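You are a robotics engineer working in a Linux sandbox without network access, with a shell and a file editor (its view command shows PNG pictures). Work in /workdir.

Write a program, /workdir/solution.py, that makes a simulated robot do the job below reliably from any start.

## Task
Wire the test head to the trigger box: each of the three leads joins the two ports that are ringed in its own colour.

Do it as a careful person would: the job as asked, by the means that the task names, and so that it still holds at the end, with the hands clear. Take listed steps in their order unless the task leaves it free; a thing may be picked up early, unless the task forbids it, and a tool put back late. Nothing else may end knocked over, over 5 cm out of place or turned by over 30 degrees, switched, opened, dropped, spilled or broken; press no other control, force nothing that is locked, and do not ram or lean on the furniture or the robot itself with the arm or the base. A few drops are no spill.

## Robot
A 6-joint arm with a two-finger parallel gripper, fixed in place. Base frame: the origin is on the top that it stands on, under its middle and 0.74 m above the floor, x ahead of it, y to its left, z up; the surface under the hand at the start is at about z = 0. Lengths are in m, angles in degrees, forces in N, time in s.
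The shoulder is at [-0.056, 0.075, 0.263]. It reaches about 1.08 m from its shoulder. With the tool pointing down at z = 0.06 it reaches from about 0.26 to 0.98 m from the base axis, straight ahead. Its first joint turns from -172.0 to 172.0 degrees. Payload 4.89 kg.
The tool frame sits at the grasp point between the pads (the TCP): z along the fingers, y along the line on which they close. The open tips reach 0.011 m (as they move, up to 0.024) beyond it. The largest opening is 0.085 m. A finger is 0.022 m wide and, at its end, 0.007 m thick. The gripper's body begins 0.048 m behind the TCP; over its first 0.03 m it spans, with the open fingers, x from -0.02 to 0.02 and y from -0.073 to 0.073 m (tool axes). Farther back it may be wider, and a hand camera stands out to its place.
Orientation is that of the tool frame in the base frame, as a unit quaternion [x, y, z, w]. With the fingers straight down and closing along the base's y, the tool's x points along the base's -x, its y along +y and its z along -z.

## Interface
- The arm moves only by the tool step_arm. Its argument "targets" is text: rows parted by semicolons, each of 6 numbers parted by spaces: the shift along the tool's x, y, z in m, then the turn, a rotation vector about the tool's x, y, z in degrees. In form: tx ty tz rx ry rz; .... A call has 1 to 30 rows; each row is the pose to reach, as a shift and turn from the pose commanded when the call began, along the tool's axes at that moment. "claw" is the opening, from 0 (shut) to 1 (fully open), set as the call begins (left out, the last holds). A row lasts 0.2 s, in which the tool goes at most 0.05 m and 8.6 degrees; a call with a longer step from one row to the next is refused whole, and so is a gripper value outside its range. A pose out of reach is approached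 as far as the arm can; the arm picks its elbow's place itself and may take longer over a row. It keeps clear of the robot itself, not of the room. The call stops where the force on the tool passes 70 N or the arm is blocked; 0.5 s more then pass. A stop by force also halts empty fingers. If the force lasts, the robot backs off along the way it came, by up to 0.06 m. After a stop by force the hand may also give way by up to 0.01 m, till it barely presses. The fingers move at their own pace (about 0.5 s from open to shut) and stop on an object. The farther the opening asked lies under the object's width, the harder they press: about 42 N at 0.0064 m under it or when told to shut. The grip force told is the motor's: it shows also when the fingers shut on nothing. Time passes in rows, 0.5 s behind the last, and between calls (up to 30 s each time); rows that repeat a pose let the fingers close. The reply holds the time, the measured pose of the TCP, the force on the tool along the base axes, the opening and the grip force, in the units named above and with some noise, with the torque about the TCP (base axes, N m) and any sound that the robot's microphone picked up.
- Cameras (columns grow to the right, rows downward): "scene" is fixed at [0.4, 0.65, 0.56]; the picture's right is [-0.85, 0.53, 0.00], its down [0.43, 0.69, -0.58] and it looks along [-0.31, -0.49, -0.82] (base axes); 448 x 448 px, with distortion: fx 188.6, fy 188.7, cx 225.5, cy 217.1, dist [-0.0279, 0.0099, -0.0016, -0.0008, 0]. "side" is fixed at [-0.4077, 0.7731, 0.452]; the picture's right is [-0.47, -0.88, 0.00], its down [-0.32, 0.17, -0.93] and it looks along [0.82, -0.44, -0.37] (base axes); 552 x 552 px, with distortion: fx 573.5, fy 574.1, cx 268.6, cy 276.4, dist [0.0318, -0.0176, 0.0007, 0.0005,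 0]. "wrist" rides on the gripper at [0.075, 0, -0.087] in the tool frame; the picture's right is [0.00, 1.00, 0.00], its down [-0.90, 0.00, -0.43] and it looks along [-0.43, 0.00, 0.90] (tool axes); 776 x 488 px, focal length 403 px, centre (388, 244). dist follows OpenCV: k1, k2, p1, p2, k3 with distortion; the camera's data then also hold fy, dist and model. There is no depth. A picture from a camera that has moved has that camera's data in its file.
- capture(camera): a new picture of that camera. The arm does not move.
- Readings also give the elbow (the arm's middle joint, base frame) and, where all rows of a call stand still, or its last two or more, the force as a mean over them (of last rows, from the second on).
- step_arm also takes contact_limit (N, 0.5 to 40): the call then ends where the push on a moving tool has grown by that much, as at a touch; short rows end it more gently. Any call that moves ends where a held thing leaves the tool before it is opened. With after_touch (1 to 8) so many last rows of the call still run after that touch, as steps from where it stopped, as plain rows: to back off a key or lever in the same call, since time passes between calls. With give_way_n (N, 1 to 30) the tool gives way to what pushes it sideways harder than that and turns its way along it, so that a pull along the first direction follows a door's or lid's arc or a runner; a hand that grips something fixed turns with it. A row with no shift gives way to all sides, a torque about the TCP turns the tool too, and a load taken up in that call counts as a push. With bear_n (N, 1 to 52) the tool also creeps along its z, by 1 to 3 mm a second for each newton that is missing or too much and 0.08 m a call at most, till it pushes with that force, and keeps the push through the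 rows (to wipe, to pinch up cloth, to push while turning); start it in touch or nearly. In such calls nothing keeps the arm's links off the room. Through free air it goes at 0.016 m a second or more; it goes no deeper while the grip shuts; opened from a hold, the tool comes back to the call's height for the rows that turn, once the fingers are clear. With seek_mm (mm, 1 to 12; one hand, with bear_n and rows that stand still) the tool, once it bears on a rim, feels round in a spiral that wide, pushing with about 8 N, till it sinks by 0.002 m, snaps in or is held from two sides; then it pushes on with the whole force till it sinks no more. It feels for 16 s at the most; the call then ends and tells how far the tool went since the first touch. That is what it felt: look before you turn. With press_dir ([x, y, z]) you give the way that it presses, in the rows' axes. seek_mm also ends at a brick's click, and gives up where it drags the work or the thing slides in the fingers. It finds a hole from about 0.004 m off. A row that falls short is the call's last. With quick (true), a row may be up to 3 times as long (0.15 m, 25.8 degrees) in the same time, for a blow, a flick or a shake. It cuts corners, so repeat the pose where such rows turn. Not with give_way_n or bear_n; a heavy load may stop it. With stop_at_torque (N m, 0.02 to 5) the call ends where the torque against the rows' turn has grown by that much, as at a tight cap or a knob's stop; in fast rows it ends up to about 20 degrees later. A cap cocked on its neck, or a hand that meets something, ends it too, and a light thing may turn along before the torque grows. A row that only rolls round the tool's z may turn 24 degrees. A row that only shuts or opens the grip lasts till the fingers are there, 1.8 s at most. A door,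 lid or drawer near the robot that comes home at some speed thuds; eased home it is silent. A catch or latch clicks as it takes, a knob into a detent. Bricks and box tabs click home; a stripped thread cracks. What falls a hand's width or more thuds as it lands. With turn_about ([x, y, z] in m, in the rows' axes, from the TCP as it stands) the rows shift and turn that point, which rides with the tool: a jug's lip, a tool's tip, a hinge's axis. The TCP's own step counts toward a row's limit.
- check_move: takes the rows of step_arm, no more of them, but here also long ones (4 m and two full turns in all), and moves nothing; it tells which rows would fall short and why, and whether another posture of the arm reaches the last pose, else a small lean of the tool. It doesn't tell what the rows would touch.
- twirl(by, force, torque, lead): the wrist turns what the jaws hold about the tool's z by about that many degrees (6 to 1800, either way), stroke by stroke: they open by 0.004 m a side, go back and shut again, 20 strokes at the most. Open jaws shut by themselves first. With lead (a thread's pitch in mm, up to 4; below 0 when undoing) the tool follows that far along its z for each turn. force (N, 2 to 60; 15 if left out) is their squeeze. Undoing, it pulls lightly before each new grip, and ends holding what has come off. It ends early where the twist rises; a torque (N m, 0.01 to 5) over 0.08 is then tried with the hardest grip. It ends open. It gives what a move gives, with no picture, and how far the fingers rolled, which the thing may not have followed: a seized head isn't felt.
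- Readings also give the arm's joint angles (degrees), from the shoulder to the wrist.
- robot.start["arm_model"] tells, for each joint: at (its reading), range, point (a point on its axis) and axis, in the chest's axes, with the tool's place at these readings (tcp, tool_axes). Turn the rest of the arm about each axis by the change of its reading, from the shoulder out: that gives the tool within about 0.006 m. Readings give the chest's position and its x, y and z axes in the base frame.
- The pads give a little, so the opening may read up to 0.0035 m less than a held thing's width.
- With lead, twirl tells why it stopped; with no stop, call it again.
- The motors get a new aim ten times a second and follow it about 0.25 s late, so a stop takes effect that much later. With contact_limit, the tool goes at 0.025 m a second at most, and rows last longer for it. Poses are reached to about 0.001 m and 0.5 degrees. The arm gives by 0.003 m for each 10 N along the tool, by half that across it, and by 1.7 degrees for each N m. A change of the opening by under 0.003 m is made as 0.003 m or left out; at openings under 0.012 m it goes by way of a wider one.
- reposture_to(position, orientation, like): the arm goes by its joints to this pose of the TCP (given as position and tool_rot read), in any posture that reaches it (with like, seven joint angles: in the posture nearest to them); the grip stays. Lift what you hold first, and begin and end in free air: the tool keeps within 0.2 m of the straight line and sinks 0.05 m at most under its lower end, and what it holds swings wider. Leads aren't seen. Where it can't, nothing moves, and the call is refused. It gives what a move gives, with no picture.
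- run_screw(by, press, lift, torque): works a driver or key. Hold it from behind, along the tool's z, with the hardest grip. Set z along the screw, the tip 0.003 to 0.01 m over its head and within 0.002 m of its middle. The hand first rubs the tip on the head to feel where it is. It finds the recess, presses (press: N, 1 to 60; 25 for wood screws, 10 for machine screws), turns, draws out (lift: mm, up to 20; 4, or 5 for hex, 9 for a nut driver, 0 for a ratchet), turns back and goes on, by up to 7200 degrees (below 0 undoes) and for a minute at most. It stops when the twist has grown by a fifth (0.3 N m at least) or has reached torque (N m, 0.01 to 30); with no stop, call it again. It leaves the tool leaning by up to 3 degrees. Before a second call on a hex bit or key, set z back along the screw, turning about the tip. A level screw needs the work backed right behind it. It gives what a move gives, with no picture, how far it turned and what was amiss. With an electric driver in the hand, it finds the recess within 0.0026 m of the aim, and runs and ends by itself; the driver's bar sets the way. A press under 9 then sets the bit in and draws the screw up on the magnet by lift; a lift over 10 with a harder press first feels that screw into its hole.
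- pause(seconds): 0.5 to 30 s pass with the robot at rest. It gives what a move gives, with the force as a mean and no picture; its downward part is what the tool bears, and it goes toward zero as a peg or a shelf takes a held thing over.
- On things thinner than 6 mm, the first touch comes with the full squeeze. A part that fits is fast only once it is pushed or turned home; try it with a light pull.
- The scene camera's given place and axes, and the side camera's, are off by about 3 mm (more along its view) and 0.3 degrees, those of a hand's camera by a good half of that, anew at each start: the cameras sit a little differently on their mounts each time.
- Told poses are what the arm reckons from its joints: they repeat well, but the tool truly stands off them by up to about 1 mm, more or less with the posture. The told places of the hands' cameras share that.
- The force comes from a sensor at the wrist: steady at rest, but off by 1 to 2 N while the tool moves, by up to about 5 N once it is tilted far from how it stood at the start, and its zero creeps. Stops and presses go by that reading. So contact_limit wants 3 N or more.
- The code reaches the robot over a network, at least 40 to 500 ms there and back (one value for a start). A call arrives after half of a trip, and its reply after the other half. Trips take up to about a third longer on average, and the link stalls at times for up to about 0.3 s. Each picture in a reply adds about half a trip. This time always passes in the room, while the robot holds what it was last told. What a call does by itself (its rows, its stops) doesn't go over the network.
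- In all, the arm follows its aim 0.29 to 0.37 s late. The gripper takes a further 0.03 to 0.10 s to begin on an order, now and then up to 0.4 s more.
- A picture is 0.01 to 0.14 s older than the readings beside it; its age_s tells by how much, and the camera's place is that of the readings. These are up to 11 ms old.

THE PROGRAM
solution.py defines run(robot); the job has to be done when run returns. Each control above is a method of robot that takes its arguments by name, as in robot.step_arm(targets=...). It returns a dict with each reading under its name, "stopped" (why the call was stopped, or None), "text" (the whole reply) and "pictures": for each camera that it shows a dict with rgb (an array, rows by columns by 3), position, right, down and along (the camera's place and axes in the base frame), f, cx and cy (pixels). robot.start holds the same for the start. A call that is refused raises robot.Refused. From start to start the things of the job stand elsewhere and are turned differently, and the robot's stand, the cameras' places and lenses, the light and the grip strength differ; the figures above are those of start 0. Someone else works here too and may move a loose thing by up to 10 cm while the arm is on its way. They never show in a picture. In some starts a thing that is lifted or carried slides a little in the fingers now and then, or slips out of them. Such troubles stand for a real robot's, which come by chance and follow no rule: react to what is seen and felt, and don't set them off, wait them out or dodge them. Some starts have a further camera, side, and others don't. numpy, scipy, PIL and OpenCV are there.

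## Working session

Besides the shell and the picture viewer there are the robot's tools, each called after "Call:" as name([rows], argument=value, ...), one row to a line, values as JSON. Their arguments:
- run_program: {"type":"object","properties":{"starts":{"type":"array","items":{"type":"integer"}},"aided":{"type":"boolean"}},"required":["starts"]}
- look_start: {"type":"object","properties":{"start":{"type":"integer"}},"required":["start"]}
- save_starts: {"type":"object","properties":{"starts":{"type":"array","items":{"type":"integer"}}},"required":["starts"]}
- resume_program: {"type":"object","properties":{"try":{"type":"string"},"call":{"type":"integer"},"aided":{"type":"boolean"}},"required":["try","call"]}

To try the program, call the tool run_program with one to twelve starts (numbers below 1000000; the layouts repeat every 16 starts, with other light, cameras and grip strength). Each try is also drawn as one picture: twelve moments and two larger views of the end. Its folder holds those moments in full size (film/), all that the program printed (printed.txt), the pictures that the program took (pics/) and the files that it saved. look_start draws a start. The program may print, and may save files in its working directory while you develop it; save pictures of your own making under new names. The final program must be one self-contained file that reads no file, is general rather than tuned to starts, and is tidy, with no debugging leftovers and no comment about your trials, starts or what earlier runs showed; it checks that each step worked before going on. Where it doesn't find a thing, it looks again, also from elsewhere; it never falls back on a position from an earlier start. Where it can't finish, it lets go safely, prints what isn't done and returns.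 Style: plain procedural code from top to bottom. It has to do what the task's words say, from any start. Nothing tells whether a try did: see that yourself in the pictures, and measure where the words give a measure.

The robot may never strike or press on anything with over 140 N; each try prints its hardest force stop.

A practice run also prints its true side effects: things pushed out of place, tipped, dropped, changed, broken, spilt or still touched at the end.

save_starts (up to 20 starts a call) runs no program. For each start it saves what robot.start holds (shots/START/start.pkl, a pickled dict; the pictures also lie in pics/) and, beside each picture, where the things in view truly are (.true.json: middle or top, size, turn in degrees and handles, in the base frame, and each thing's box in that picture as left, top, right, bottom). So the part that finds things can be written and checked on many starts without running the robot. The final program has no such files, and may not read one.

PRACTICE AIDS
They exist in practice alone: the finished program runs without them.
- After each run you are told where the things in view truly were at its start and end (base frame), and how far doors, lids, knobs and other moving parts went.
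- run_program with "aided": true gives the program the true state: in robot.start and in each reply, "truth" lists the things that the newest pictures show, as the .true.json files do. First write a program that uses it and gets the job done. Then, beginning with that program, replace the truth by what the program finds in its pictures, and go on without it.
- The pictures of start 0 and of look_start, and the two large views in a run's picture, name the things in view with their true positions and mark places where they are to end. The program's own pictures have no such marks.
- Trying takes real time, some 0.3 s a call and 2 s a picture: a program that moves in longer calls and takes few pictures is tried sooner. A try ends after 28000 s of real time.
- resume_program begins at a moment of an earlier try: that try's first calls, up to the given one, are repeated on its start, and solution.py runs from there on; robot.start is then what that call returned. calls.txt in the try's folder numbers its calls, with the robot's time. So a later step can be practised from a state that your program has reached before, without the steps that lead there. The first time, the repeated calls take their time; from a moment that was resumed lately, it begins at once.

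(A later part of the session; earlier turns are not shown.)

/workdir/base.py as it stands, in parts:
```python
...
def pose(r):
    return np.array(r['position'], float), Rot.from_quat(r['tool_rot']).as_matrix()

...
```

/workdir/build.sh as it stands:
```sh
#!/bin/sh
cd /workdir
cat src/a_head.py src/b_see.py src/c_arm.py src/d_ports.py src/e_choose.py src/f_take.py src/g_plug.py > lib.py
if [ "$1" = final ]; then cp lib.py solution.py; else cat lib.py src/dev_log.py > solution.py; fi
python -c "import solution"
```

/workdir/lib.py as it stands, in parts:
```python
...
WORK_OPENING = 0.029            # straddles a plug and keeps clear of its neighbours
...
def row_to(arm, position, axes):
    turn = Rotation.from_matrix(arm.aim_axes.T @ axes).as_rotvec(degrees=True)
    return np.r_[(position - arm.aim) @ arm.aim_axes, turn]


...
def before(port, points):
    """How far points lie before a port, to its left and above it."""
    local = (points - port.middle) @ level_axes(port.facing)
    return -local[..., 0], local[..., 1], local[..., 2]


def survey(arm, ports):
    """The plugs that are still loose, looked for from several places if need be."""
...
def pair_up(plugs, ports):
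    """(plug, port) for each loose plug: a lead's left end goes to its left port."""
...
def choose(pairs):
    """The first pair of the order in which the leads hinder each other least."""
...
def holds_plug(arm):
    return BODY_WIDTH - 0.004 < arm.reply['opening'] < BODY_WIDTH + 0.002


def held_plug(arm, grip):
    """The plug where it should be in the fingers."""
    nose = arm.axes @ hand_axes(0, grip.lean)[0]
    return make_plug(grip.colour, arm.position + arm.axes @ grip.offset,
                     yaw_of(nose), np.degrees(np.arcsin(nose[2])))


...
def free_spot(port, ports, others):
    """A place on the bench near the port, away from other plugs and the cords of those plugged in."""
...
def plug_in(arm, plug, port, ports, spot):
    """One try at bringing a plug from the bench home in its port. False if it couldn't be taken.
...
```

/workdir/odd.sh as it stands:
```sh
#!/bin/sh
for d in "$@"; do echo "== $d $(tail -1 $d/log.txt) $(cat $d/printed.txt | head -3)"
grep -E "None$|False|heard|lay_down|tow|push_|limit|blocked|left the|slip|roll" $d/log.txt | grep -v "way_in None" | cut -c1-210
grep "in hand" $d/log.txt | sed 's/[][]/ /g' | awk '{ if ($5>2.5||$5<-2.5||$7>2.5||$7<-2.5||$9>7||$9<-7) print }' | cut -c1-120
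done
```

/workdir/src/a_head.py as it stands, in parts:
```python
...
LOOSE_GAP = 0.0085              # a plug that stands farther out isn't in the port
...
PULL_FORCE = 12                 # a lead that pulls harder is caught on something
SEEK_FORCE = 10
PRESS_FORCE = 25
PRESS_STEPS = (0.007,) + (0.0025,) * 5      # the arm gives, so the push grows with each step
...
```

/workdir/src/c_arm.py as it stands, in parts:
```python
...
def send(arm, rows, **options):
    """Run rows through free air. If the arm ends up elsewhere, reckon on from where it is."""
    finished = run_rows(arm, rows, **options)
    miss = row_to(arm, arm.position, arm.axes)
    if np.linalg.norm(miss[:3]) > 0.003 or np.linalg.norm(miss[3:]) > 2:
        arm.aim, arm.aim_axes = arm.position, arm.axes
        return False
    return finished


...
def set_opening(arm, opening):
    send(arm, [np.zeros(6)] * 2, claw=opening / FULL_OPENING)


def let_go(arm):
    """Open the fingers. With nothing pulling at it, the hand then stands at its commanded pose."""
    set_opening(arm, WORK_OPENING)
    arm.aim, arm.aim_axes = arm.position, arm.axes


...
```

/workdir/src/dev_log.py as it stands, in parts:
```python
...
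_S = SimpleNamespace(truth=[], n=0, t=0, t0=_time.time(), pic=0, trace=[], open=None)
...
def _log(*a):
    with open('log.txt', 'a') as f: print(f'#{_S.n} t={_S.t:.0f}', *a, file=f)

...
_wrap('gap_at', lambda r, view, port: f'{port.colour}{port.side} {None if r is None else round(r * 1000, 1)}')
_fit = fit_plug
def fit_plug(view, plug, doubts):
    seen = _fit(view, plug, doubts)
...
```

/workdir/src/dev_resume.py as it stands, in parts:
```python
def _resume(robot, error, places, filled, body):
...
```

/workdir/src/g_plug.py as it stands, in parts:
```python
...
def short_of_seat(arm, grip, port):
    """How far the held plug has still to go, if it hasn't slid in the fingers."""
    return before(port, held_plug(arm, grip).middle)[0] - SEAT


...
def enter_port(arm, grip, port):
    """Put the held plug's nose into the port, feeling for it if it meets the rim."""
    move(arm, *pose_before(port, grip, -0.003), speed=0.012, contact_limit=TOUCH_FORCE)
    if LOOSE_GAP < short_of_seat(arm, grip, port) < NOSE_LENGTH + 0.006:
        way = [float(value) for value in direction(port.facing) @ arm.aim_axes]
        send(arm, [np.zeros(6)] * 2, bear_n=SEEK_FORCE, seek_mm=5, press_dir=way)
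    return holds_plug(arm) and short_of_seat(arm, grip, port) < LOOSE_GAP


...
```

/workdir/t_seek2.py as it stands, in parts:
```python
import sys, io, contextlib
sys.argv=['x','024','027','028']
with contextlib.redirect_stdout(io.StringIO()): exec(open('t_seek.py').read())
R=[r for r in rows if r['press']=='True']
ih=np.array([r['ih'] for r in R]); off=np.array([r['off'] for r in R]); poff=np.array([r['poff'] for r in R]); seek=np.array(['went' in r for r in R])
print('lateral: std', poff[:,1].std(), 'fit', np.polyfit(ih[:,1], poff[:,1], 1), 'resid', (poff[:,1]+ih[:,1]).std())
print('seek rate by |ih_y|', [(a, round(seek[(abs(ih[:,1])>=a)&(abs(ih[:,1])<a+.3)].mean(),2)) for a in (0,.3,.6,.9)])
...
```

Call:
run_program(starts=[225,230,238,233,235,236,239,237,228,234,241,231])

```text
start 225: the program ran to its end; ended at 365 s after 214 calls; force stops 0; side effects: none; picture: runs/029_start225/film.png
truly, at the start (base frame, m): red lead middle [0.698, -0.194, 0.004]; red plug middle [0.903, -0.335, 0.008], turned -180.0 degrees; red plug middle [0.5, -0.344, 0.008], turned -177.0 degrees; green lead middle [0.573, -0.197, 0.004]; green plug middle [0.738, -0.305, 0.008], turned -176.0 degrees; green plug middle [0.425, -0.326, 0.008], turned -177.0 degrees; yellow lead middle [0.713, -0.257, 0.003]; yellow plug middle [0.818, -0.354, 0.008], turned 176.0 degrees; yellow plug middle [0.597, -0.341, 0.008], turned 176.0 degrees; cracked filter middle [0.355, -0.203, 0.009], turned 180.0 degrees; lens plate middle [0.355, -0.278, 0.009], turned 180.0 degrees; grating plate middle [0.355, -0.353, 0.009], turned 180.0 degrees
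truly, at the end (base frame, m): red lead middle [0.695, -0.297, 0.017]; red plug middle [0.816, -0.432, 0.05], turned 177.0 degrees; red plug middle [0.515, -0.432, 0.05], turned 179.0 degrees; green lead middle [0.753, -0.31, 0.022]; green plug middle [0.895, -0.434, 0.05], turned -180.0 degrees; green plug middle [0.625, -0.434, 0.049], turned -180.0 degrees; yellow lead middle [0.653, -0.337, 0.031]; yellow plug middle [0.735, -0.434, 0.05], turned 180.0 degrees; yellow plug middle [0.57, -0.434, 0.05], turned -180.0 degrees; grating plate middle [0.355, -0.353, 0.009], turned 180.0 degrees; lens plate middle [0.355, -0.278, 0.009], turned 180.0 degrees; projector leaflet middle [0.215, -0.517, 0.133], turned 180.0 degrees; cracked filter middle [0.355, -0.203, 0.009], turned 180.0 degrees; rod thumb nut middle [0.245, -0.353, 0.008], turned 0.0 degrees; rod thumb nut middle [0.185, -0.353, 0.008], turned 0.0 degrees

start 230: the program ran to its end; ended at 282 s after 202 calls; force stops 0; side effects: none; picture: runs/029_start230/film.png
truly, at the start (base frame, m): red lead middle [0.671, -0.183, 0.003]; red plug middle [0.888, -0.308, 0.008], turned -175.0 degrees; red plug middle [0.48, -0.345, 0.008], turned -175.0 degrees; green lead middle [0.694, -0.27, 0.003]; green plug middle [0.856, -0.384, 0.008], turned -178.0 degrees; green plug middle [0.54, -0.394, 0.008], turned -178.0 degrees; yellow lead middle [0.686, -0.274, 0.003]; yellow plug middle [0.798, -0.363, 0.008], turned -179.0 degrees; yellow plug middle [0.576, -0.365, 0.008], turned -179.0 degrees; projector leaflet middle [0.215, -0.517, 0.133], turned 180.0 degrees; rod thumb nut middle [0.245, -0.353, 0.008], turned 0.0 degrees; rod thumb nut middle [0.185, -0.353, 0.008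], turned 0.0 degrees; grating plate middle [0.355, -0.353, 0.009], turned 180.0 degrees; lens plate middle [0.355, -0.278, 0.009], turned 180.0 degrees; cracked filter middle [0.355, -0.203, 0.009], turned 180.0 degrees
truly, at the end (base frame, m): red lead middle [0.669, -0.273, 0.015]; red plug middle [0.815, -0.432, 0.049], turned 180.0 degrees; red plug middle [0.515, -0.433, 0.05], turned -180.0 degrees; green lead middle [0.759, -0.311, 0.022]; green plug middle [0.895, -0.434, 0.05], turned 180.0 degrees; green plug middle [0.625, -0.434, 0.05], turned -179.0 degrees; yellow lead middle [0.653, -0.337, 0.029]; yellow plug middle [0.735, -0.434, 0.049], turned 180.0 degrees; yellow plug middle [0.57, -0.434, 0.05], turned -179.0 degrees; grating plate middle [0.355, -0.353, 0.009], turned 180.0 degrees; lens plate middle [0.355, -0.278, 0.009], turned 180.0 degrees; projector leaflet middle [0.215, -0.517, 0.133], turned 180.0 degrees; cracked filter middle [0.355, -0.203, 0.009], turned 180.0 degrees; rod thumb nut middle [0.245, -0.353, 0.008], turned 0.0 degrees; rod thumb nut middle [0.185, -0.353, 0.008], turned 0.0 degrees

start 238: the program ran to its end; ended at 293 s after 210 calls; force stops 0; side effects: none; picture: runs/029_start238/film.png
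truly, at the start (base frame, m): red lead middle [0.689, -0.19, 0.004]; red plug middle [0.878, -0.28, 0.008], turned 170.0 degrees; red plug middle [0.498, -0.371, 0.008], turned -173.0 degrees; green lead middle [0.638, -0.169, 0.004]; green plug middle [0.769, -0.301, 0.008], turned 167.0 degrees; green plug middle [0.463, -0.272, 0.008], turned 171.0 degrees; yellow lead middle [0.714, -0.237, 0.003]; yellow plug middle [0.825, -0.329, 0.008], turned 180.0 degrees; yellow plug middle [0.603, -0.326, 0.008], turned -180.0 degrees; projector leaflet middle [0.215, -0.517, 0.133], turned 180.0 degrees; rod thumb nut middle [0.245, -0.353, 0.008], turned 0.0 degrees; rod thumb nut middle [0.185, -0.353, 0.008], turned 0.0 degrees; grating plate middle [0.355, -0.353, 0.009], turned 180.0 degrees; scrap tray middle [0.055, -0.313, 0.011], turned 180.0 degrees; lens plate middle [0.355, -0.278, 0.009], turned 180.0 degrees
truly, at the end (base frame, m): red lead middle [0.682, -0.296, 0.017]; red plug middle [0.816, -0.432, 0.051], turned 178.0 degrees; red plug middle [0.515, -0.432, 0.05], turned -180.0 degrees; green lead middle [0.755, -0.309, 0.023]; green plug middle [0.895, -0.434, 0.05], turned -180.0 degrees; green plug middle [0.625, -0.434, 0.05], turned -180.0 degrees; yellow lead middle [0.653, -0.337, 0.03]; yellow plug middle [0.735, -0.434, 0.049], turned 180.0 degrees; yellow plug middle [0.57, -0.434, 0.05], turned -180.0 degrees; grating plate middle [0.355, -0.353, 0.009], turned 180.0 degrees; lens plate middle [0.355, -0.278, 0.009], turned 180.0 degrees; projector leaflet middle [0.215, -0.517, 0.133], turned 180.0 degrees; cracked filter middle [0.355, -0.203, 0.009], turned 180.0 degrees; rod thumb nut middle [0.245, -0.353, 0.008], turned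 0.0 degrees

start 233: the program ran to its end; ended at 334 s after 216 calls; force stops 0; side effects: none; picture: runs/029_start233/film.png
truly, at the start (base frame, m): red lead middle [0.096, 0.436, 0.003]; red plug middle [0.247, 0.636, 0.008], turned -92.0 degrees; red plug middle [0.234, 0.226, 0.008], turned -92.0 degrees; green lead middle [0.185, 0.407, 0.004]; green plug middle [0.299, 0.57, 0.008], turned -87.0 degrees; green plug middle [0.309, 0.253, 0.008], turned -88.0 degrees; yellow lead middle [0.255, 0.512, 0.003]; yellow plug middle [0.341, 0.626, 0.008], turned -88.0 degrees; yellow plug middle [0.35, 0.404, 0.008], turned -88.0 degrees; projector leaflet middle [0.467, 0.015, 0.133], turned -90.0 degrees; rod thumb nut middle [0.303, 0.045, 0.008], turned 90.0 degrees; grating plate middle [0.303, 0.155, 0.009], turned -90.0 degrees; rod thumb nut middle [0.303, -0.015, 0.008], turned 90.0 degrees
truly, at the end (base frame, m): red lead middle [0.223, 0.46, 0.015]; red plug middle [0.382, 0.615, 0.049], turned -90.0 degrees; red plug middle [0.382, 0.315, 0.05], turned -90.0 degrees; green lead middle [0.261, 0.559, 0.023]; green plug middle [0.384, 0.695, 0.05], turned -90.0 degrees; green plug middle [0.384, 0.425, 0.05], turned -90.0 degrees; yellow lead middle [0.287, 0.453, 0.03]; yellow plug middle [0.384, 0.535, 0.05], turned -90.0 degrees; yellow plug middle [0.384, 0.37, 0.049], turned -90.0 degrees; grating plate middle [0.303, 0.155, 0.009], turned -90.0 degrees; lens plate middle [0.228, 0.155, 0.009], turned -90.0 degrees; projector leaflet middle [0.467, 0.015, 0.133], turned -90.0 degrees; cracked filter middle [0.153, 0.155, 0.009], turned -90.0 degrees; rod thumb nut middle [0.303, 0.045, 0.008], turned 90.0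 degrees; rod thumb nut middle [0.303, -0.015, 0.008], turned 90.0 degrees

start 235: the program ran to its end; ended at 279 s after 194 calls; force stops 0; side effects: none; picture: runs/029_start235/film.png
truly, at the start (base frame, m): red lead middle [0.142, 0.624, 0.003]; red plug middle [0.293, 0.824, 0.008], turned -92.0 degrees; red plug middle [0.279, 0.414, 0.008], turned -92.0 degrees; green lead middle [0.179, 0.63, 0.003]; green plug middle [0.326, 0.763, 0.008], turned -101.0 degrees; green plug middle [0.267, 0.453, 0.008], turned -101.0 degrees; yellow lead middle [0.221, 0.635, 0.003]; yellow plug middle [0.336, 0.721, 0.008], turned -104.0 degrees; yellow plug middle [0.283, 0.505, 0.008], turned -104.0 degrees
truly, at the end (base frame, m): red lead middle [0.224, 0.571, 0.017]; red plug middle [0.382, 0.715, 0.05], turned -90.0 degrees; red plug middle [0.382, 0.415, 0.05], turned -90.0 degrees; green lead middle [0.26, 0.661, 0.021]; green plug middle [0.384, 0.795, 0.05], turned -90.0 degrees; green plug middle [0.384, 0.525, 0.049], turned -90.0 degrees; yellow lead middle [0.287, 0.553, 0.03]; yellow plug middle [0.384, 0.635, 0.05], turned -90.0 degrees; yellow plug middle [0.384, 0.47, 0.05], turned -90.0 degrees; grating plate middle [0.303, 0.255, 0.009], turned -90.0 degrees; lens plate middle [0.228, 0.255, 0.009], turned -90.0 degrees; projector leaflet middle [0.467, 0.115, 0.133], turned -90.0 degrees; cracked filter middle [0.153, 0.255, 0.009], turned -90.0 degrees; rod thumb nut middle [0.303, 0.145, 0.008], turned 90.0 degrees; rod thumb nut middle [0.303, 0.085, 0.008], turned 90.0 degrees

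start 236: the program ran to its end; ended at 279 s after 202 calls; force stops 0; side effects: none; picture: runs/029_start236/film.png
truly, at the start (base frame, m): red lead middle [0.693, -0.191, 0.004]; red plug middle [0.907, -0.316, 0.008], turned -175.0 degrees; red plug middle [0.499, -0.353, 0.008], turned -175.0 degrees; green lead middle [0.66, -0.188, 0.003]; green plug middle [0.77, -0.354, 0.008], turned 159.0 degrees; green plug middle [0.471, -0.245, 0.008], turned 160.0 degrees; yellow lead middle [0.582, -0.26, 0.004]; yellow plug middle [0.728, -0.273, 0.008], turned -144.0 degrees; yellow plug middle [0.549, -0.404, 0.008], turned -144.0 degrees; projector leaflet middle [0.215, -0.517, 0.133], turned 180.0 degrees; grating plate middle [0.355, -0.353, 0.009], turned 180.0 degrees; lens plate middle [0.355, -0.278, 0.009], turned 180.0 degrees; rod thumb nut middle [0.245, -0.353, 0.008], turned 0.0 degrees; cracked filter middle [0.355, -0.203, 0.009], turned 180.0 degrees; rod thumb nut middle [0.185, -0.353, 0.008], turned 0.0 degrees
truly, at the end (base frame, m): red lead middle [0.689, -0.295, 0.017]; red plug middle [0.816, -0.432, 0.049], turned 178.0 degrees; red plug middle [0.515, -0.432, 0.05], turned 180.0 degrees; green lead middle [0.756, -0.308, 0.023]; green plug middle [0.895, -0.434, 0.05], turned 180.0 degrees; green plug middle [0.625, -0.434, 0.05], turned 180.0 degrees; yellow lead middle [0.653, -0.332, 0.029]; yellow plug middle [0.735, -0.434, 0.05], turned 179.0 degrees; yellow plug middle [0.57, -0.435, 0.05], turned -180.0 degrees; grating plate middle [0.355, -0.353, 0.009], turned 180.0 degrees; lens plate middle [0.355, -0.278, 0.009], turned 180.0 degrees; projector leaflet middle [0.215, -0.517, 0.133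], turned 180.0 degrees; cracked filter middle [0.355, -0.203, 0.009], turned 180.0 degrees; rod thumb nut middle [0.245, -0.353, 0.008], turned 0.0 degrees; rod thumb nut middle [0.185, -0.353, 0.008], turned 0.0 degrees

start 239: the program ran to its end; ended at 316 s after 195 calls; force stops 0; side effects: none; picture: runs/029_start239/film.png
truly, at the start (base frame, m): red lead middle [0.204, 0.487, 0.003]; red plug middle [0.318, 0.71, 0.008], turned -82.0 degrees; red plug middle [0.376, 0.304, 0.008], turned -82.0 degrees; green lead middle [0.24, 0.532, 0.003]; green plug middle [0.396, 0.655, 0.008], turned -105.0 degrees; green plug middle [0.317, 0.356, 0.008], turned -100.0 degrees; yellow lead middle [0.291, 0.442, 0.003]; yellow plug middle [0.366, 0.564, 0.008], turned -82.0 degrees; yellow plug middle [0.395, 0.344, 0.008], turned -82.0 degrees; grating plate middle [0.353, 0.155, 0.009], turned -90.0 degrees; lens plate middle [0.278, 0.155, 0.009], turned -90.0 degrees
truly, at the end (base frame, m): red lead middle [0.273, 0.471, 0.017]; red plug middle [0.432, 0.615, 0.05], turned -90.0 degrees; red plug middle [0.432, 0.315, 0.05], turned -90.0 degrees; green lead middle [0.312, 0.557, 0.021]; green plug middle [0.434, 0.695, 0.05], turned -90.0 degrees; green plug middle [0.434, 0.425, 0.05], turned -90.0 degrees; yellow lead middle [0.337, 0.453, 0.03]; yellow plug middle [0.434, 0.535, 0.05], turned -91.0 degrees; yellow plug middle [0.434, 0.37, 0.05], turned -89.0 degrees; grating plate middle [0.353, 0.155, 0.009], turned -90.0 degrees; lens plate middle [0.278, 0.155, 0.009], turned -90.0 degrees; projector leaflet middle [0.517, 0.015, 0.133], turned -90.0 degrees; cracked filter middle [0.203, 0.155, 0.009], turned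 -90.0 degrees; rod thumb nut middle [0.353, 0.045, 0.008], turned 90.0 degrees; rod thumb nut middle [0.353, -0.015, 0.008], turned 90.0 degrees

start 237: the program ran to its end; ended at 308 s after 219 calls; force stops 0; side effects: none; picture: runs/029_start237/film.png
truly, at the start (base frame, m): red lead middle [0.215, 0.547, 0.003]; red plug middle [0.405, 0.71, 0.008], turned -104.0 degrees; red plug middle [0.304, 0.313, 0.008], turned -104.0 degrees; green lead middle [0.246, 0.414, 0.005]; green plug middle [0.377, 0.576, 0.008], turned -89.0 degrees; green plug middle [0.38, 0.26, 0.008], turned -89.0 degrees; yellow lead middle [0.244, 0.442, 0.003]; yellow plug middle [0.275, 0.582, 0.008], turned -63.0 degrees; yellow plug middle [0.375, 0.384, 0.008], turned -63.0 degrees; cracked filter middle [0.203, 0.155, 0.009], turned -90.0 degrees; lens plate middle [0.278, 0.155, 0.009], turned -90.0 degrees
truly, at the end (base frame, m): red lead middle [0.275, 0.477, 0.016]; red plug middle [0.433, 0.615, 0.05], turned -90.0 degrees; red plug middle [0.432, 0.315, 0.05], turned -90.0 degrees; green lead middle [0.298, 0.557, 0.022]; green plug middle [0.434, 0.695, 0.05], turned -90.0 degrees; green plug middle [0.434, 0.425, 0.05], turned -90.0 degrees; yellow lead middle [0.337, 0.453, 0.03]; yellow plug middle [0.434, 0.535, 0.049], turned -90.0 degrees; yellow plug middle [0.434, 0.37, 0.05], turned -90.0 degrees; grating plate middle [0.353, 0.155, 0.009], turned -90.0 degrees; lens plate middle [0.278, 0.155, 0.009], turned -90.0 degrees; projector leaflet middle [0.517, 0.015, 0.133], turned -90.0 degrees; cracked filter middle [0.203, 0.155, 0.009], turned -90.0 degrees; rod thumb nut middle [0.353, 0.045, 0.008], turned 90.0 degrees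; rod thumb nut middle [0.353, -0.015, 0.008], turned 90.0 degrees

start 228: the program ran to its end; ended at 352 s after 209 calls; force stops 0; side effects: none; picture: runs/029_start228/film.png
truly, at the start (base frame, m): red lead middle [0.198, 0.525, 0.005]; red plug middle [0.364, 0.712, 0.008], turned -96.0 degrees; red plug middle [0.324, 0.31, 0.008], turned -94.0 degrees; green lead middle [0.172, 0.407, 0.003]; green plug middle [0.32, 0.537, 0.008], turned -102.0 degrees; green plug middle [0.257, 0.228, 0.008], turned -101.0 degrees; yellow lead middle [0.256, 0.338, 0.003]; yellow plug middle [0.274, 0.48, 0.008], turned -58.0 degrees; yellow plug middle [0.392, 0.292, 0.008], turned -58.0 degrees; projector leaflet middle [0.517, 0.015, 0.133], turned -90.0 degrees; grating plate middle [0.353, 0.155, 0.009], turned -90.0 degrees; rod thumb nut middle [0.353, 0.045, 0.008], turned 90.0 degrees
truly, at the end (base frame, m): red lead middle [0.3, 0.548, 0.017]; red plug middle [0.432, 0.616, 0.049], turned -92.0 degrees; red plug middle [0.431, 0.316, 0.049], turned -93.0 degrees; green lead middle [0.308, 0.566, 0.021]; green plug middle [0.434, 0.695, 0.049], turned -90.0 degrees; green plug middle [0.434, 0.425, 0.049], turned -90.0 degrees; yellow lead middle [0.338, 0.449, 0.025]; yellow plug middle [0.434, 0.535, 0.05], turned -90.0 degrees; yellow plug middle [0.434, 0.37, 0.05], turned -90.0 degrees; grating plate middle [0.353, 0.155, 0.009], turned -90.0 degrees; lens plate middle [0.278, 0.155, 0.009], turned -90.0 degrees; projector leaflet middle [0.517, 0.015, 0.133], turned -90.0 degrees; cracked filter middle [0.203, 0.155, 0.009], turned -90.0 degrees; rod thumb nut middle [0.353, 0.045, 0.008], turned 90.0 degrees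; rod thumb nut middle [0.353, -0.015, 0.008], turned 90.0 degrees

start 234: the program ran to its end; ended at 302 s after 208 calls; force stops 0; side effects: none; picture: runs/029_start234/film.png
truly, at the start (base frame, m): red lead middle [0.196, 0.594, 0.003]; red plug middle [0.369, 0.776, 0.008], turned -99.0 degrees; red plug middle [0.308, 0.37, 0.008], turned -99.0 degrees; green lead middle [0.265, 0.55, 0.003]; green plug middle [0.373, 0.713, 0.008], turned -88.0 degrees; green plug middle [0.394, 0.398, 0.008], turned -87.0 degrees; yellow lead middle [0.236, 0.561, 0.007]; yellow plug middle [0.339, 0.663, 0.008], turned -95.0 degrees; yellow plug middle [0.313, 0.442, 0.008], turned -95.0 degrees
truly, at the end (base frame, m): red lead middle [0.273, 0.523, 0.015]; red plug middle [0.432, 0.665, 0.049], turned -90.0 degrees; red plug middle [0.432, 0.365, 0.049], turned -90.0 degrees; green lead middle [0.311, 0.607, 0.02]; green plug middle [0.434, 0.745, 0.049], turned -90.0 degrees; green plug middle [0.434, 0.475, 0.05], turned -90.0 degrees; yellow lead middle [0.337, 0.504, 0.031]; yellow plug middle [0.434, 0.585, 0.05], turned -90.0 degrees; yellow plug middle [0.434, 0.42, 0.05], turned -91.0 degrees; grating plate middle [0.353, 0.205, 0.009], turned -90.0 degrees; lens plate middle [0.278, 0.205, 0.009], turned -90.0 degrees; projector leaflet middle [0.517, 0.065, 0.133], turned -90.0 degrees; cracked filter middle [0.203, 0.205, 0.009], turned -90.0 degrees; rod thumb nut middle [0.353, 0.095, 0.008], turned 90.0 degrees; rod thumb nut middle [0.353, 0.035, 0.008], turned 90.0 degrees

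start 241: the program ran to its end; ended at 443 s after 271 calls; force stops 0; side effects: none; picture: runs/029_start241/film.png
truly, at the start (base frame, m): red lead middle [0.698, -0.194, 0.004]; red plug middle [0.903, -0.335, 0.008], turned -180.0 degrees; red plug middle [0.5, -0.344, 0.008], turned -177.0 degrees; green lead middle [0.573, -0.197, 0.004]; green plug middle [0.738, -0.305, 0.008], turned -176.0 degrees; green plug middle [0.425, -0.326, 0.008], turned -177.0 degrees; yellow lead middle [0.713, -0.257, 0.003]; yellow plug middle [0.818, -0.354, 0.008], turned 176.0 degrees; yellow plug middle [0.597, -0.341, 0.008], turned 176.0 degrees; projector leaflet middle [0.215, -0.517, 0.133], turned 180.0 degrees; grating plate middle [0.355, -0.353, 0.009], turned 180.0 degrees; rod thumb nut middle [0.245, -0.353, 0.008], turned 0.0 degrees; lens plate middle [0.355, -0.278, 0.009], turned 180.0 degrees; cracked filter middle [0.355, -0.203, 0.009], turned 180.0 degrees; scrap tray middle [0.055, -0.313, 0.011], turned 180.0 degrees
truly, at the end (base frame, m): red lead middle [0.69, -0.294, 0.017]; red plug middle [0.816, -0.433, 0.05], turned 178.0 degrees; red plug middle [0.515, -0.432, 0.05], turned 179.0 degrees; green lead middle [0.75, -0.308, 0.023]; green plug middle [0.895, -0.434, 0.05], turned -180.0 degrees; green plug middle [0.625, -0.433, 0.05], turned -179.0 degrees; yellow lead middle [0.652, -0.337, 0.034]; yellow plug middle [0.735, -0.434, 0.05], turned 180.0 degrees; yellow plug middle [0.57, -0.434, 0.049], turned -180.0 degrees; grating plate middle [0.355, -0.353, 0.009], turned 180.0 degrees; lens plate middle [0.355, -0.278, 0.009], turned 180.0 degrees; projector leaflet middle [0.215, -0.517, 0.133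], turned 180.0 degrees; cracked filter middle [0.355, -0.203, 0.009], turned 180.0 degrees; rod thumb nut middle [0.245, -0.353, 0.008], turned 0.0 degrees

start 231: the program ran to its end; ended at 304 s after 215 calls; force stops 0; side effects: none; picture: runs/029_start231/film.png
truly, at the start (base frame, m): red lead middle [0.221, 0.452, 0.003]; red plug middle [0.369, 0.658, 0.008], turned -91.0 degrees; red plug middle [0.363, 0.248, 0.008], turned -93.0 degrees; green lead middle [0.217, 0.437, 0.007]; green plug middle [0.294, 0.612, 0.008], turned -81.0 degrees; green plug middle [0.373, 0.304, 0.008], turned -80.0 degrees; yellow lead middle [0.231, 0.467, 0.005]; yellow plug middle [0.355, 0.538, 0.008], turned -111.0 degrees; yellow plug middle [0.275, 0.33, 0.008], turned -112.0 degrees
truly, at the end (base frame, m): red lead middle [0.273, 0.422, 0.017]; red plug middle [0.432, 0.565, 0.05], turned -90.0 degrees; red plug middle [0.432, 0.265, 0.05], turned -89.0 degrees; green lead middle [0.325, 0.482, 0.024]; green plug middle [0.434, 0.645, 0.05], turned -89.0 degrees; green plug middle [0.434, 0.375, 0.05], turned -90.0 degrees; yellow lead middle [0.338, 0.412, 0.026]; yellow plug middle [0.434, 0.485, 0.05], turned -90.0 degrees; yellow plug middle [0.434, 0.32, 0.049], turned -90.0 degrees; grating plate middle [0.353, 0.105, 0.009], turned -90.0 degrees; lens plate middle [0.278, 0.105, 0.009], turned -90.0 degrees; projector leaflet middle [0.517, -0.035, 0.133], turned -90.0 degrees; cracked filter middle [0.203, 0.105, 0.009], turned -90.0 degrees; rod thumb nut middle [0.353, -0.005, 0.008], turned 90.0 degrees; rod thumb nut middle [0.353, -0.065, 0.008], turned 90.0 degrees
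```

```bash
cd /workdir && ./odd.sh runs/029_* ; python t_seek.py 029
```

```text
== runs/029_start225 #214 t=364 end 
#198 t=338 in hand   2.9 -0.1 -2.5  pitch 0.5 match 0.97 pic 38 open (0.016, 37.6) expected 
== runs/029_start228 #209 t=352 end 
== runs/029_start230 #202 t=282 end 
== runs/029_start231 #215 t=304 end 
#67 t=91     step_arm position: [0.348, 0.5419, 0.0681] | wrist_force: [0.3, -0.3, 0.0] | opening: 0.0 | stopped in row 8: the held thing left the tool
#67 t=91 carry False
== runs/029_start233 #216 t=334 end 
#48 t=66 in hand  -1.  -1.4  2.2  pitch -8.6 match 0.96 pic 17 open (0.0159, 23.5) expected 
#145 t=223 in hand   1.6 -1.8 -2.7  pitch -3.8 match 0.98 pic 29 open (0.0159, 23.5) expected 
#172 t=269 in hand   3.3 -1.2 -2.5  pitch 0.4 match 0.90 pic 33 open (0.0159, 23.7) expected 
== runs/029_start234 #208 t=302 end 
#91 t=125 take None
== runs/029_start235 #194 t=279 end 
== runs/029_start236 #202 t=279 end 
#132 t=184 in hand   2.7 -1.6 -1.1  pitch -0.7 match 0.91 pic 28 open (0.016, 41.8) expected 
== runs/029_start237 #219 t=308 end 
#68 t=105 carry False
#73 t=113 lay_down None
== runs/029_start238 #210 t=293 end 
#166 t=225 in hand   2.7  1.1 -1.9  pitch 1.1 match 0.96 pic 33 open (0.016, 32.4) expected 
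== runs/029_start239 #195 t=316 end 
== runs/029_start241 #271 t=442 end 
#199 t=323 press_home False off [  4.7   0.7 -19.7] rot [-0.1 -5.4 -0.1] F [0.0, 2.3, -4.5] -10.0/2 -9.7/20 -8.9/24 -7.3/26 -8.0/1 -7.2/8 -6.0/24 -4.7/26 -4.7/3 -8.1/4 -7.4/19 -5.9/21 -4.0/23 -1.0/23 0.0/26 0.0
#200 t=323 gap_at yellow1 None
#205 t=335 lay_down None
#178 t=280 in hand   3.2  0.4 -4.2  pitch 3.8 match 0.98 pic 37 open (0.0164, 24.2) expected 
#255 t=412 in hand  -1.6  0.5  1.6  pitch 8.1 match 0.85 pic 46 open (0.0161, 24.1) expected 
73 presses 23 seeks 1 failed
red 24 seeks 6 ih median [ 0.5  -0.35 -0.35 -2.  ] mad [1.258 1.184 1.628 2.59 ] n [ 0  0  0  5 14  5]
green 24 seeks 9 ih median [ 0.4  -0.5  -0.05 -2.05] mad [0.962 1.184 0.962 2.516] n [0 0 0 3 3 9 6 2 1]
yellow 25 seeks 8 ih median [ 1.5 -0.1 -1.1  0.1] mad [1.036 1.036 1.184 1.184] n [ 0  0  0  2  6 14  2  0  0  0  0  0  0  0  0  0  1]
029_start225 [green0] 20 0.0015 ih [0.8, 0.3, 0.6, -2.0] off [-4.2, 0.4, 0.9] True [2.3, 0.8, 0.2] 5 seek
029_start228 [red1] 0 0.0015 ih [1.3, 0.5, -0.4, -2.3] off [-4.5, 0.5, 2.0] True [-0.4, 0.3, 0.4] 3 seek
029_start228 [yellow0] 0 0.006 ih [0.6, 1.0, -0.5, 0.6] off [-4.3, 0.5, -0.2] True [-0.3, 0.8, -1.3] 3 seek
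029_start231 [green0] 0 0.0015 ih [1.9, 0.5, -1.9, -0.2] off [-4.6, -0.7, 0.9] True [0.1, -0.2, -0.7] 3 seek
029_start231 [red1] 0 0.0015 ih [1.5, 0.5, -1.7, 0.7] off [-5.8, -0.2, 1.0] True [-1.6, -0.4, 0.1] 3 seek
029_start233 [green0] 0 0.0015 ih [-1.0, -1.4, 2.2, -8.6] off [-4.8, -0.1, -0.4] True [0.3, -0.1, -0.0] 8 seek
029_start233 [yellow1] 0 0.0015 ih [1.8, -1.3, -1.8, -0.5] off [-5.4, 0.6, -0.5] True [-0.3, 0.6, -1.5] 4 seek
029_start233 [green1] 0 0.0015 ih [-1.2, -1.5, 1.7, -5.1] off [-4.7, 0.7, -0.5] True [-0.7, 0.2, 0.1] 7 seek
029_start233 [red1] -10 0.0015 ih [1.6, -1.8, -2.7, -3.8] off [-4.3, -0.3, -0.5] True [0.7, -0.2, -1.4] 4 seek
029_start234 [red1] 0 0.0015 ih [-0.9, -0.6, 1.3, -3.6] off [-4.5, 0.3, -1.2] True [-0.2, 0.2, -1.9] 3 seek
029_start234 [yellow0] 0 0.0015 ih [0.6, -0.5, 0.2, -1.9] off [-3.4, 1.1, -1.0] True [0.7, 0.7, 0.3] 4 seek
029_start235 [red1] 0 0.0015 ih [1.6, 0.1, -1.2, 0.8] off [-4.1, 0.7, 1.4] True [0.1, 0.3, -0.0] 3 seek
029_start235 [green1] 0 0.006 ih [0.8, 0.1, -0.6, -1.3] off [-4.4, 0.5, 0.9] True [-0.5, 0.3, -0.9] 3 seek
029_start236 [green0] 20 0.0015 ih [0.6, -1.6, -0.9, -1.2] off [-2.8, -0.7, -0.7] True [2.1, -0.1, -1.7] 4 seek
029_start236 [yellow1] 20 0.0015 ih [2.7, -1.6, -1.1, -0.7] off [-3.7, 0.0, 0.2] True [1.9, 0.0, -1.0] 4 seek
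029_start237 [red0] 0 0.0015 ih [0.5, -1.2, -0.7, 0.1] off [-5.2, 0.6, 2.0] True [-0.4, 0.1, 0.9] 3 seek
029_start237 [green1] 0 0.0015 ih [-0.1, -0.9, 0.0, -3.8] off [-4.9, 0.1, 0.6] True [0.4, 0.4, -0.1] 4 seek
029_start238 [green1] 0 0.006 ih [2.7, 1.1, -1.9, 1.1] off [-4.4, 0.5, 0.2] True [0.7, 0.4, -1.0] 4 seek
029_start238 [yellow0] 0 0.0015 ih [0.4, 1.3, -0.5, -3.1] off [-4.0, 0.5, -0.2] True [0.8, 0.2, -1.4] 4 seek
029_start239 [yellow1] 0 0.0015 ih [1.1, -0.4, -1.0, 0.1] off [-4.2, -0.5, -0.3] True [0.1, 0.1, -1.0] 3 seek
029_start241 [green1] 0 0.0015 ih [-0.7, 0.6, 1.3, -3.6] off [-4.5, 0.6, 0.8] True [-0.6, 0.6, -0.9] 3 seek
029_start241 [yellow1] 0 0.006 ih [3.2, 0.4, -4.2, 3.8] off [-7.3, 0.3, -9.6] False [4.7, 0.7, -19.7] 16 seek
029_start241 [yellow1] 10 0.0015 ih [-1.6, 0.5, 1.6, 8.1] off [-3.0, 0.8, -2.2] True [2.1, 1.0, -3.4] 4 seek
```

```bash
cd /workdir && sed -n '/^#5[0-9]/,/^#10[0-9]/p' runs/029_start237/log.txt | cut -c1-230; echo; sed -n '/^#7[0-9]/,/^#11[0-9]/p' runs/029_start234/log.txt | cut -c1-230; grep -c . runs/029_start237/calls.txt; grep -n "capture" runs/029_start237/calls.txt | sed -n 14,26p
```

```text
#54 t=82 survey g[375.5 575. ]1,0.97 g[378.4 257.7]-1,0.96 y[272.1 579.9]28,0.97/g y[373.4 381.4]26,0.95/g r[303.3 311.6]343,0.96/g
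#54 t=82 choose <green [375.5 575.    7.5] 1> [green0]
#57 t=85 find_again <green [375.2 574.8   7.5] 1>
#58 t=85 way_in None
#63 t=90 find_again <green [375.3 574.8   7.5] 1>
#65 t=94 take grip(lean 0 offset [-3.   0.  17.9] depth 0.0015)
#68 t=105 carry False
#72 t=112 carry True
#73 t=113 lay_down None
#78 t=119 survey g[368.2 694.9]3,0.97 g[370.3 266.8]329,0.94 y[272.3 580. ]28,0.97/g y[373.2 381.6]26,0.96/g r[307.2 330.8]353,0.98/g
#78 t=119 choose <green [368.2 694.9   7.5] 3> [green0]
#81 t=123 find_again <green [368.  694.5   7.5] 4>
#82 t=123 way_in None
#87 t=128 find_again <green [368.3 694.3   7.5] 4>
#89 t=131 take grip(lean 0 offset [-5.6  0.  18.9] depth 0.0015)
#92 t=137 carry True
#93 t=137 in hand [ 0.1 -0.8  0. ] pitch -4.6 match 0.97 pic 22 open (0.0159, 35.3) expected 
#93 t=137 check_grip True
#94 t=141     step_arm position: [0.4191, 0.695, 0.0682] | wrist_force: [3.3, 1.2, -0.9] | opening: 0.0159 | stopped in row 17: touch
#94 t=141 enter_port True off [-7.3 -0.1 -0.7] rot [-0.2  0.6 -0.3] F [3.3, 1.2, -0.9]
#100 t=148 press_home True off [-0.1  0.3 -1.5] rot [ 0.3 -1.1  0.3] F [2.7, 0.5, -3.2] -7.7/-3 -4.8/10 -4.0/14 0.0/10s 0.0/-3

#72 t=101 carry True
#73 t=101 in hand [ 0.2 -0.7  0.1] pitch 0.0 match 0.93 pic 19 open (0.016, 21.8) expected 
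#73 t=101 check_grip True
#74 t=106     step_arm position: [0.4148, 0.4745, 0.0757] | wrist_force: [2.8, 1.1, -0.8] | opening: 0.016 | stopped in row 17: touch
#74 t=106 enter_port True off [-7.3 -0.2 -0.1] rot [0.1 0.2 0.1] F [2.8, 1.1, -0.8]
#80 t=113 press_home True off [ 0.4 -0.3 -0.6] rot [ 0.1 -1.1 -0.1] F [1.9, 4.2, -4.9] -9.7/-1 -4.9/9 -4.2/12 0.2/9s 0.0/-2
#85 t=119 survey g[370.5 713.9]346,0.98 r[369.  775.3]-8,0.99 r[307.5 368.8]351,0.98 y[341. 661.]23,0.99/g
#85 t=119 choose <red [307.5 368.8   7.5] 351> [red1]
#88 t=122 find_again <red [308.3 369.4   7.5] 351>
#89 t=122 way_in None
#91 t=125 take None
#95 t=128 survey g[370.5 714. ]346,0.97 r[368.9 775.2]352,0.99 r[307.5 369.2]351,0.98 y[341.  661.2]23,0.99/g
#95 t=128 choose <red [307.5 369.2   7.5] 351> [red1]
#98 t=132 find_again <red [308.6 369.2   7.5] 351>
#99 t=132 way_in None
#104 t=138 find_again <red [309.  369.4   7.5] 352>
#106 t=142 take grip(lean 0 offset [-4.6 -0.  18.6] depth 0.0015)
#109 t=150 carry True
#110 t=150 in hand [-0.9 -0.6  1.3] pitch -3.6 match 0.98 pic 25 open (0.016, 21.7) expected 
219
37:37 38.5 s capture
43:43 51.0 s capture
54:54 82.2 s capture
57:57 85.3 s capture
63:63 90.4 s capture
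78:78 119.5 s capture
81:81 123.0 s capture
87:87 128.1 s capture
93:93 137.2 s capture
105:105 154.0 s capture
108:108 157.3 s capture
114:114 162.4 s capture
121:121 177.6 s capture
```

```bash
cd /workdir && sed -n 64,74p runs/029_start237/calls.txt | cut -c1-400; echo; sed -n 86,93p runs/029_start234/calls.txt | cut -c1-400; ls runs/029_start234; cat res.sh; cat src/dev_resume.py
```

```text
64 92.5 s step_arm
65 93.7 s step_arm
66 95.2 s step_arm
67 98.7 s step_arm
68 104.6 s step_arm
69 106.1 s step_arm
70 108.2 s step_arm
71 109.7 s step_arm
72 111.8 s step_arm
73 113.3 s step_arm
74 114.8 s step_arm

86 120.0 s check_move
87 122.4 s step_arm
88 122.5 s capture
89 122.9 s check_move
90 123.3 s check_move
91 124.7 s step_arm
92 126.0 s step_arm
93 126.1 s check_move
calls.txt
film
film.png
log.txt
pics
printed.txt
solution.py
#!/bin/sh
cd /workdir; ./build.sh; cat src/dev_resume.py >> solution.py; cat >> solution.py


def _resume(robot, error, places, filled, body):
    global _run
    def inner(spy):
        spy.start = dict(robot.start, pictures=robot.capture(camera='wrist')['pictures'])
        if 'position' not in spy.start: spy.start.update(robot.pause(seconds=0.5), pictures=spy.start['pictures'])
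        arm = start_arm(spy)
        arm.camera_error = np.array(error) / 1000
        P = np.array(places).reshape(6, 3) / 1000
        facing = round(row_facing(P, -45) / 90) * 90
        ports = [SimpleNamespace(colour=c, middle=p, facing=facing, side=i // 3, filled=bool(f), tries=0, misses=0)
                 for i, (c, p, f) in enumerate(zip('green red yellow green yellow red'.split(), P, filled))]
        body(arm, ports)
    _run = inner
    _logged_run(robot)

_logged_run = run
```

```bash
cd /workdir && python - <<'EOF'
def sub(f, a, b):
    s=open(f).read(); assert s.count(a)==1, (f,a,s.count(a)); open(f,'w').write(s.replace(a,b))
sub('src/dev_log.py', "_fit = fit_plug\n", '''_rr = run_rows
def run_rows(arm, rows, **o):
    r = _rr(arm, rows, **o)
    m = row_to(arm, arm.position, arm.axes)
    if len(rows) != 3 and 'bear_n' not in o and (np.linalg.norm(m[:3]) > 0.003 or np.linalg.norm(m[3:]) > 2):
        _log('MISS', m[:3] * 1000, m[3:], len(rows), rows[-1][:3] * 1000, rows[-1][3:], o, arm.reply['wrist_force'], arm.reply['opening'])
    return r
_fit = fit_plug
''')
sub('odd.sh', 'None$|False', 'MISS|None$|False')
sub('src/g_plug.py', '''    return holds_plug(arm) and short_of_seat(arm, grip, port) < LOOSE_GAP
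''', '''    off_line = np.hypot(*before(port, held_plug(arm, grip).middle)[1:])
    return holds_plug(arm) and short_of_seat(arm, grip, port) < LOOSE_GAP and off_line < SEEK_RADIUS
''')
sub('src/g_plug.py', "bear_n=SEEK_FORCE, seek_mm=5,", "bear_n=SEEK_FORCE, seek_mm=SEEK_RADIUS * 1000,")
sub('src/a_head.py', "SEEK_FORCE = 10\n", "SEEK_FORCE, SEEK_RADIUS = 10, 0.005\n")
EOF
grep find_ports runs/029_start234/log.txt runs/029_start237/log.txt; grep choose runs/029_start234/log.txt | head -4
```

```text
runs/029_start234/log.txt:#23 t=27 find_ports [-0.5 -0.3  0.1] [447.8 744.   50.8] [448.4 664.2  50.4] [447.8 583.9  50.6] [448.2 474.1  50.4] [448.1 418.9  50.4] [448.2 364.1  50.4]
runs/029_start237/log.txt:#24 t=26 find_ports [ 1.7 -0.2 -1.5] [447.5 694.2  50.3] [447.6 613.8  49.5] [447.4 534.1  50. ] [447.8 423.9  49.8] [447.6 369.1  49.9] [447.7 314.3  49.8]
#27 t=31 choose <yellow [310.8 441.1   7.5] -5> [yellow1]
#55 t=72 choose <green [392.5 396.8   7.5] 3> [green1]
#85 t=119 choose <red [307.5 368.8   7.5] 351> [red1]
#95 t=128 choose <red [307.5 369.2   7.5] 351> [red1]
```

```bash
cd /workdir && cat <<'EOF' | ./res.sh

def _body(arm, ports):
    plugs = survey(arm, ports)
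    plug, port = choose(pair_up(plugs, ports))
    plug_in(arm, plug, port, ports, free_spot(port, ports, [p for p in plugs if p is not plug]))

def run(robot):
    if robot.start['t'] > 100:
        _resume(robot, [-0.5,-0.3,0.1], [447.8,744.,50.8, 448.4,664.2,50.4, 447.8,583.9,50.6, 448.2,474.1,50.4, 448.1,418.9,50.4, 448.2,364.1,50.4], [0,0,0,1,1,0], _body)
    else:
        _resume(robot, [1.7,-0.2,-1.5], [447.5,694.2,50.3, 447.6,613.8,49.5, 447.4,534.1,50., 447.8,423.9,49.8, 447.6,369.1,49.9, 447.7,314.3,49.8], [0,1,0,0,0,0], _body)
EOF
python -c "import solution"
```

```text
(no output)
```

Call:
resume_program(try="029_start234", call=81)

```text
start 234: the program ran to its end; ended at 155 s after 28 calls; force stops 0; side effects: none; picture: runs/030_start234/film.png
truly, at the start (base frame, m): red lead middle [0.196, 0.594, 0.003]; red plug middle [0.369, 0.776, 0.008], turned -99.0 degrees; red plug middle [0.308, 0.37, 0.008], turned -99.0 degrees; green lead middle [0.265, 0.55, 0.003]; green plug middle [0.373, 0.713, 0.008], turned -88.0 degrees; green plug middle [0.394, 0.398, 0.008], turned -87.0 degrees; yellow lead middle [0.236, 0.561, 0.007]; yellow plug middle [0.339, 0.663, 0.008], turned -95.0 degrees; yellow plug middle [0.313, 0.442, 0.008], turned -95.0 degrees
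truly, at the end (base frame, m): red lead middle [0.258, 0.576, 0.009]; red plug middle [0.369, 0.776, 0.008], turned -96.0 degrees; red plug middle [0.432, 0.365, 0.049], turned -90.0 degrees; green lead middle [0.278, 0.598, 0.013]; green plug middle [0.372, 0.714, 0.008], turned -104.0 degrees; green plug middle [0.434, 0.475, 0.05], turned -90.0 degrees; yellow lead middle [0.307, 0.521, 0.017]; yellow plug middle [0.343, 0.662, 0.008], turned -68.0 degrees; yellow plug middle [0.434, 0.421, 0.05], turned -92.0 degrees; grating plate middle [0.353, 0.205, 0.009], turned -90.0 degrees; lens plate middle [0.278, 0.205, 0.009], turned -90.0 degrees; cracked filter middle [0.203, 0.205, 0.009], turned -90.0 degrees; rod thumb nut middle [0.353, 0.095, 0.008], turned 90.0 degrees; projector leaflet middle [0.517, 0.065, 0.133], turned -90.0 degrees; rod thumb nut middle [0.353, 0.035, 0.008], turned 90.0 degrees
```

Call:
resume_program(try="029_start237", call=50)

```text
start 237: the program ran to its end; ended at 121 s after 29 calls; force stops 0; side effects: none; picture: runs/031_start237/film.png
truly, at the start (base frame, m): red lead middle [0.215, 0.547, 0.003]; red plug middle [0.405, 0.71, 0.008], turned -104.0 degrees; red plug middle [0.304, 0.313, 0.008], turned -104.0 degrees; green lead middle [0.246, 0.414, 0.005]; green plug middle [0.377, 0.576, 0.008], turned -89.0 degrees; green plug middle [0.38, 0.26, 0.008], turned -89.0 degrees; yellow lead middle [0.244, 0.442, 0.003]; yellow plug middle [0.275, 0.582, 0.008], turned -63.0 degrees; yellow plug middle [0.375, 0.384, 0.008], turned -63.0 degrees; cracked filter middle [0.203, 0.155, 0.009], turned -90.0 degrees; lens plate middle [0.278, 0.155, 0.009], turned -90.0 degrees
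truly, at the end (base frame, m): red lead middle [0.215, 0.514, 0.01]; red plug middle [0.433, 0.615, 0.05], turned -90.0 degrees; red plug middle [0.308, 0.336, 0.008], turned -96.0 degrees; green lead middle [0.295, 0.505, 0.017]; green plug middle [0.434, 0.695, 0.049], turned -90.0 degrees; green plug middle [0.366, 0.271, 0.009], turned -122.0 degrees; yellow lead middle [0.251, 0.444, 0.003]; yellow plug middle [0.295, 0.58, 0.008], turned -68.0 degrees; yellow plug middle [0.375, 0.384, 0.008], turned -63.0 degrees
```

```bash
cd /workdir && for d in $(ls -d runs/* | tail -2); do echo $d; cut -c1-260 $d/log.txt; done
```

```text
runs/030_start234
#4 t=119 survey g[370.7 714.1]346,0.97 r[369.1 775.4]352,0.99 r[307.9 369.1]351,0.99 y[341.3 661.1]23,0.99/g
#4 t=119 choose <red [307.9 369.1   7.5] 351> [red1]
#7 t=123 find_again <red [308.  369.4   7.5] 351>
#8 t=123 way_in None
#12 t=129 MISS [ 2.2 -0.1 -2. ] [ 0.3 -0.   0.4] 7 [-0. -0. 25.] [0. 0. 0.] {'contact_limit': 6} [-0.1, 1.1, 0.0] 0.0291
#13 t=129 find_again <red [308.9 369.2   7.5] 351>
#16 t=134 take grip(lean 0 offset [-5.2 -0.  18.3] depth 0.0015)
#19 t=143 carry True
#20 t=143 in hand [-0.5 -0.7  1.1] pitch -3.7 match 0.97 pic 4 open (0.016, 21.5) expected 
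#20 t=143 check_grip True
#21 t=147     step_arm position: [0.4224, 0.3648, 0.0674] | wrist_force: [2.1, 1.1, -0.9] | opening: 0.016 | stopped in row 17: touch
#21 t=147 enter_port True off [-5. -0. -1.] rot [-0.1  0.1 -0.1] F [2.1, 1.1, -0.9]
#26 t=153 press_home True off [ 0.3 -0.2 -1.1] rot [ 0.2 -0.9  0.3] F [2.9, 0.4, -3.6] -7.3/3 -4.1/13 0.1/10s 0.0/-3
#27 t=155 end
runs/031_start237
#4 t=82 survey g[375.5 575.2]1,0.97 g[378.4 258.1]-1,0.97 y[272.3 579.8]27,0.97/g y[373.5 381.7]26,0.95/g r[303.3 312. ]343,0.98/g
#4 t=82 choose <green [375.5 575.2   7.5] 1> [green0]
#7 t=85 find_again <green [375.4 575.2   7.5] 1>
#8 t=85 way_in None
#13 t=90 find_again <green [375.3 574.6   7.5] 1>
#15 t=94 take grip(lean 0 offset [-3.3  0.  17.4] depth 0.0015)
#19 t=107 carry True
#20 t=107 in hand [ 0.  -1.  -0.1] pitch -2.0 match 0.98 pic 4 open (0.0159, 36.0) expected 
#20 t=107 check_grip True
#21 t=110     step_arm position: [0.4167, 0.6935, 0.0666] | wrist_force: [-1.4, 0.3, 0.0] | opening: 0.0159 | stopped in row 13: touch
#22 t=114     step_arm position: [0.4252, 0.6951, 0.0671] | wrist_force: [-1.5, 0.2, -0.1] | opening: 0.0159 | went: [0.0082, 0.0014, 0.0003] | stopped in row 2: sank
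#22 t=114 enter_port True off [-4.4  0.  -0.7] rot [ 0.5  0.5 -0.1] F [-1.5, 0.2, -0.1]
#27 t=120 press_home True off [ 0.5 -0.  -1.3] rot [ 0.  -1.1  0. ] F [-0.9, 0.2, -0.1] -5.0/1 -4.0/17 0.1/12s 0.0/1
#28 t=121 end
```

```bash
cd /workdir && python - <<'EOF'
def sub(f, a, b):
    s=open(f).read(); assert s.count(a)==1, (f,a,s.count(a)); open(f,'w').write(s.replace(a,b))
sub('src/c_arm.py', '''    """Run rows through free air. If the arm ends up elsewhere, reckon on from where it is."""
    finished = run_rows(arm, rows, **options)
    miss = row_to(arm, arm.position, arm.axes)
    if np.linalg.norm(miss[:3]) > 0.003 or np.linalg.norm(miss[3:]) > 2:
        arm.aim, arm.aim_axes = arm.position, arm.axes
        return False
    return finished
''', '''    """Run the rows, and reckon on from where the hand then stands. False if it didn't arrive."""
    finished = run_rows(arm, rows, **options)
    miss = row_to(arm, arm.position, arm.axes)
    arm.aim, arm.aim_axes = arm.position, arm.axes
    return finished and np.linalg.norm(miss[:3]) < 0.01 and np.linalg.norm(miss[3:]) < 5
''')
sub('src/c_arm.py', '''    """Open the fingers. With nothing pulling at it, the hand then stands at its commanded pose."""
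    set_opening(arm, WORK_OPENING)
    arm.aim, arm.aim_axes = arm.position, arm.axes
''', '''    set_opening(arm, WORK_OPENING)
''')
s=open('src/dev_log.py').read()
a=s.index("    if len(rows) != 3 and 'bear_n'"); b=s.index("    return r\n_fit")
s=s[:a]+'''    import sys
    if sys._getframe(1).f_code.co_name == 'send' and r and 'bear_n' not in o:
        with open('miss.txt', 'a') as f: print(_S.n, *np.round(np.r_[m[:3] * 1000, m[3:], rows[-1][:3] * 1000, rows[-1][3:]], 2), int('contact_limit' in o), round(arm.reply['opening'] * 1000), file=f)
        if np.linalg.norm(m[:3]) > 0.004 or np.linalg.norm(m[3:]) > 2:
            _log('MISS', m[:3] * 1000, m[3:], len(rows), rows[-1][:3] * 1000, rows[-1][3:], o, arm.reply['wrist_force'], arm.reply['opening'])
'''+s[b:]
open('src/dev_log.py','w').write(s)
EOF
./build.sh && echo ok
```

```text
ok
```

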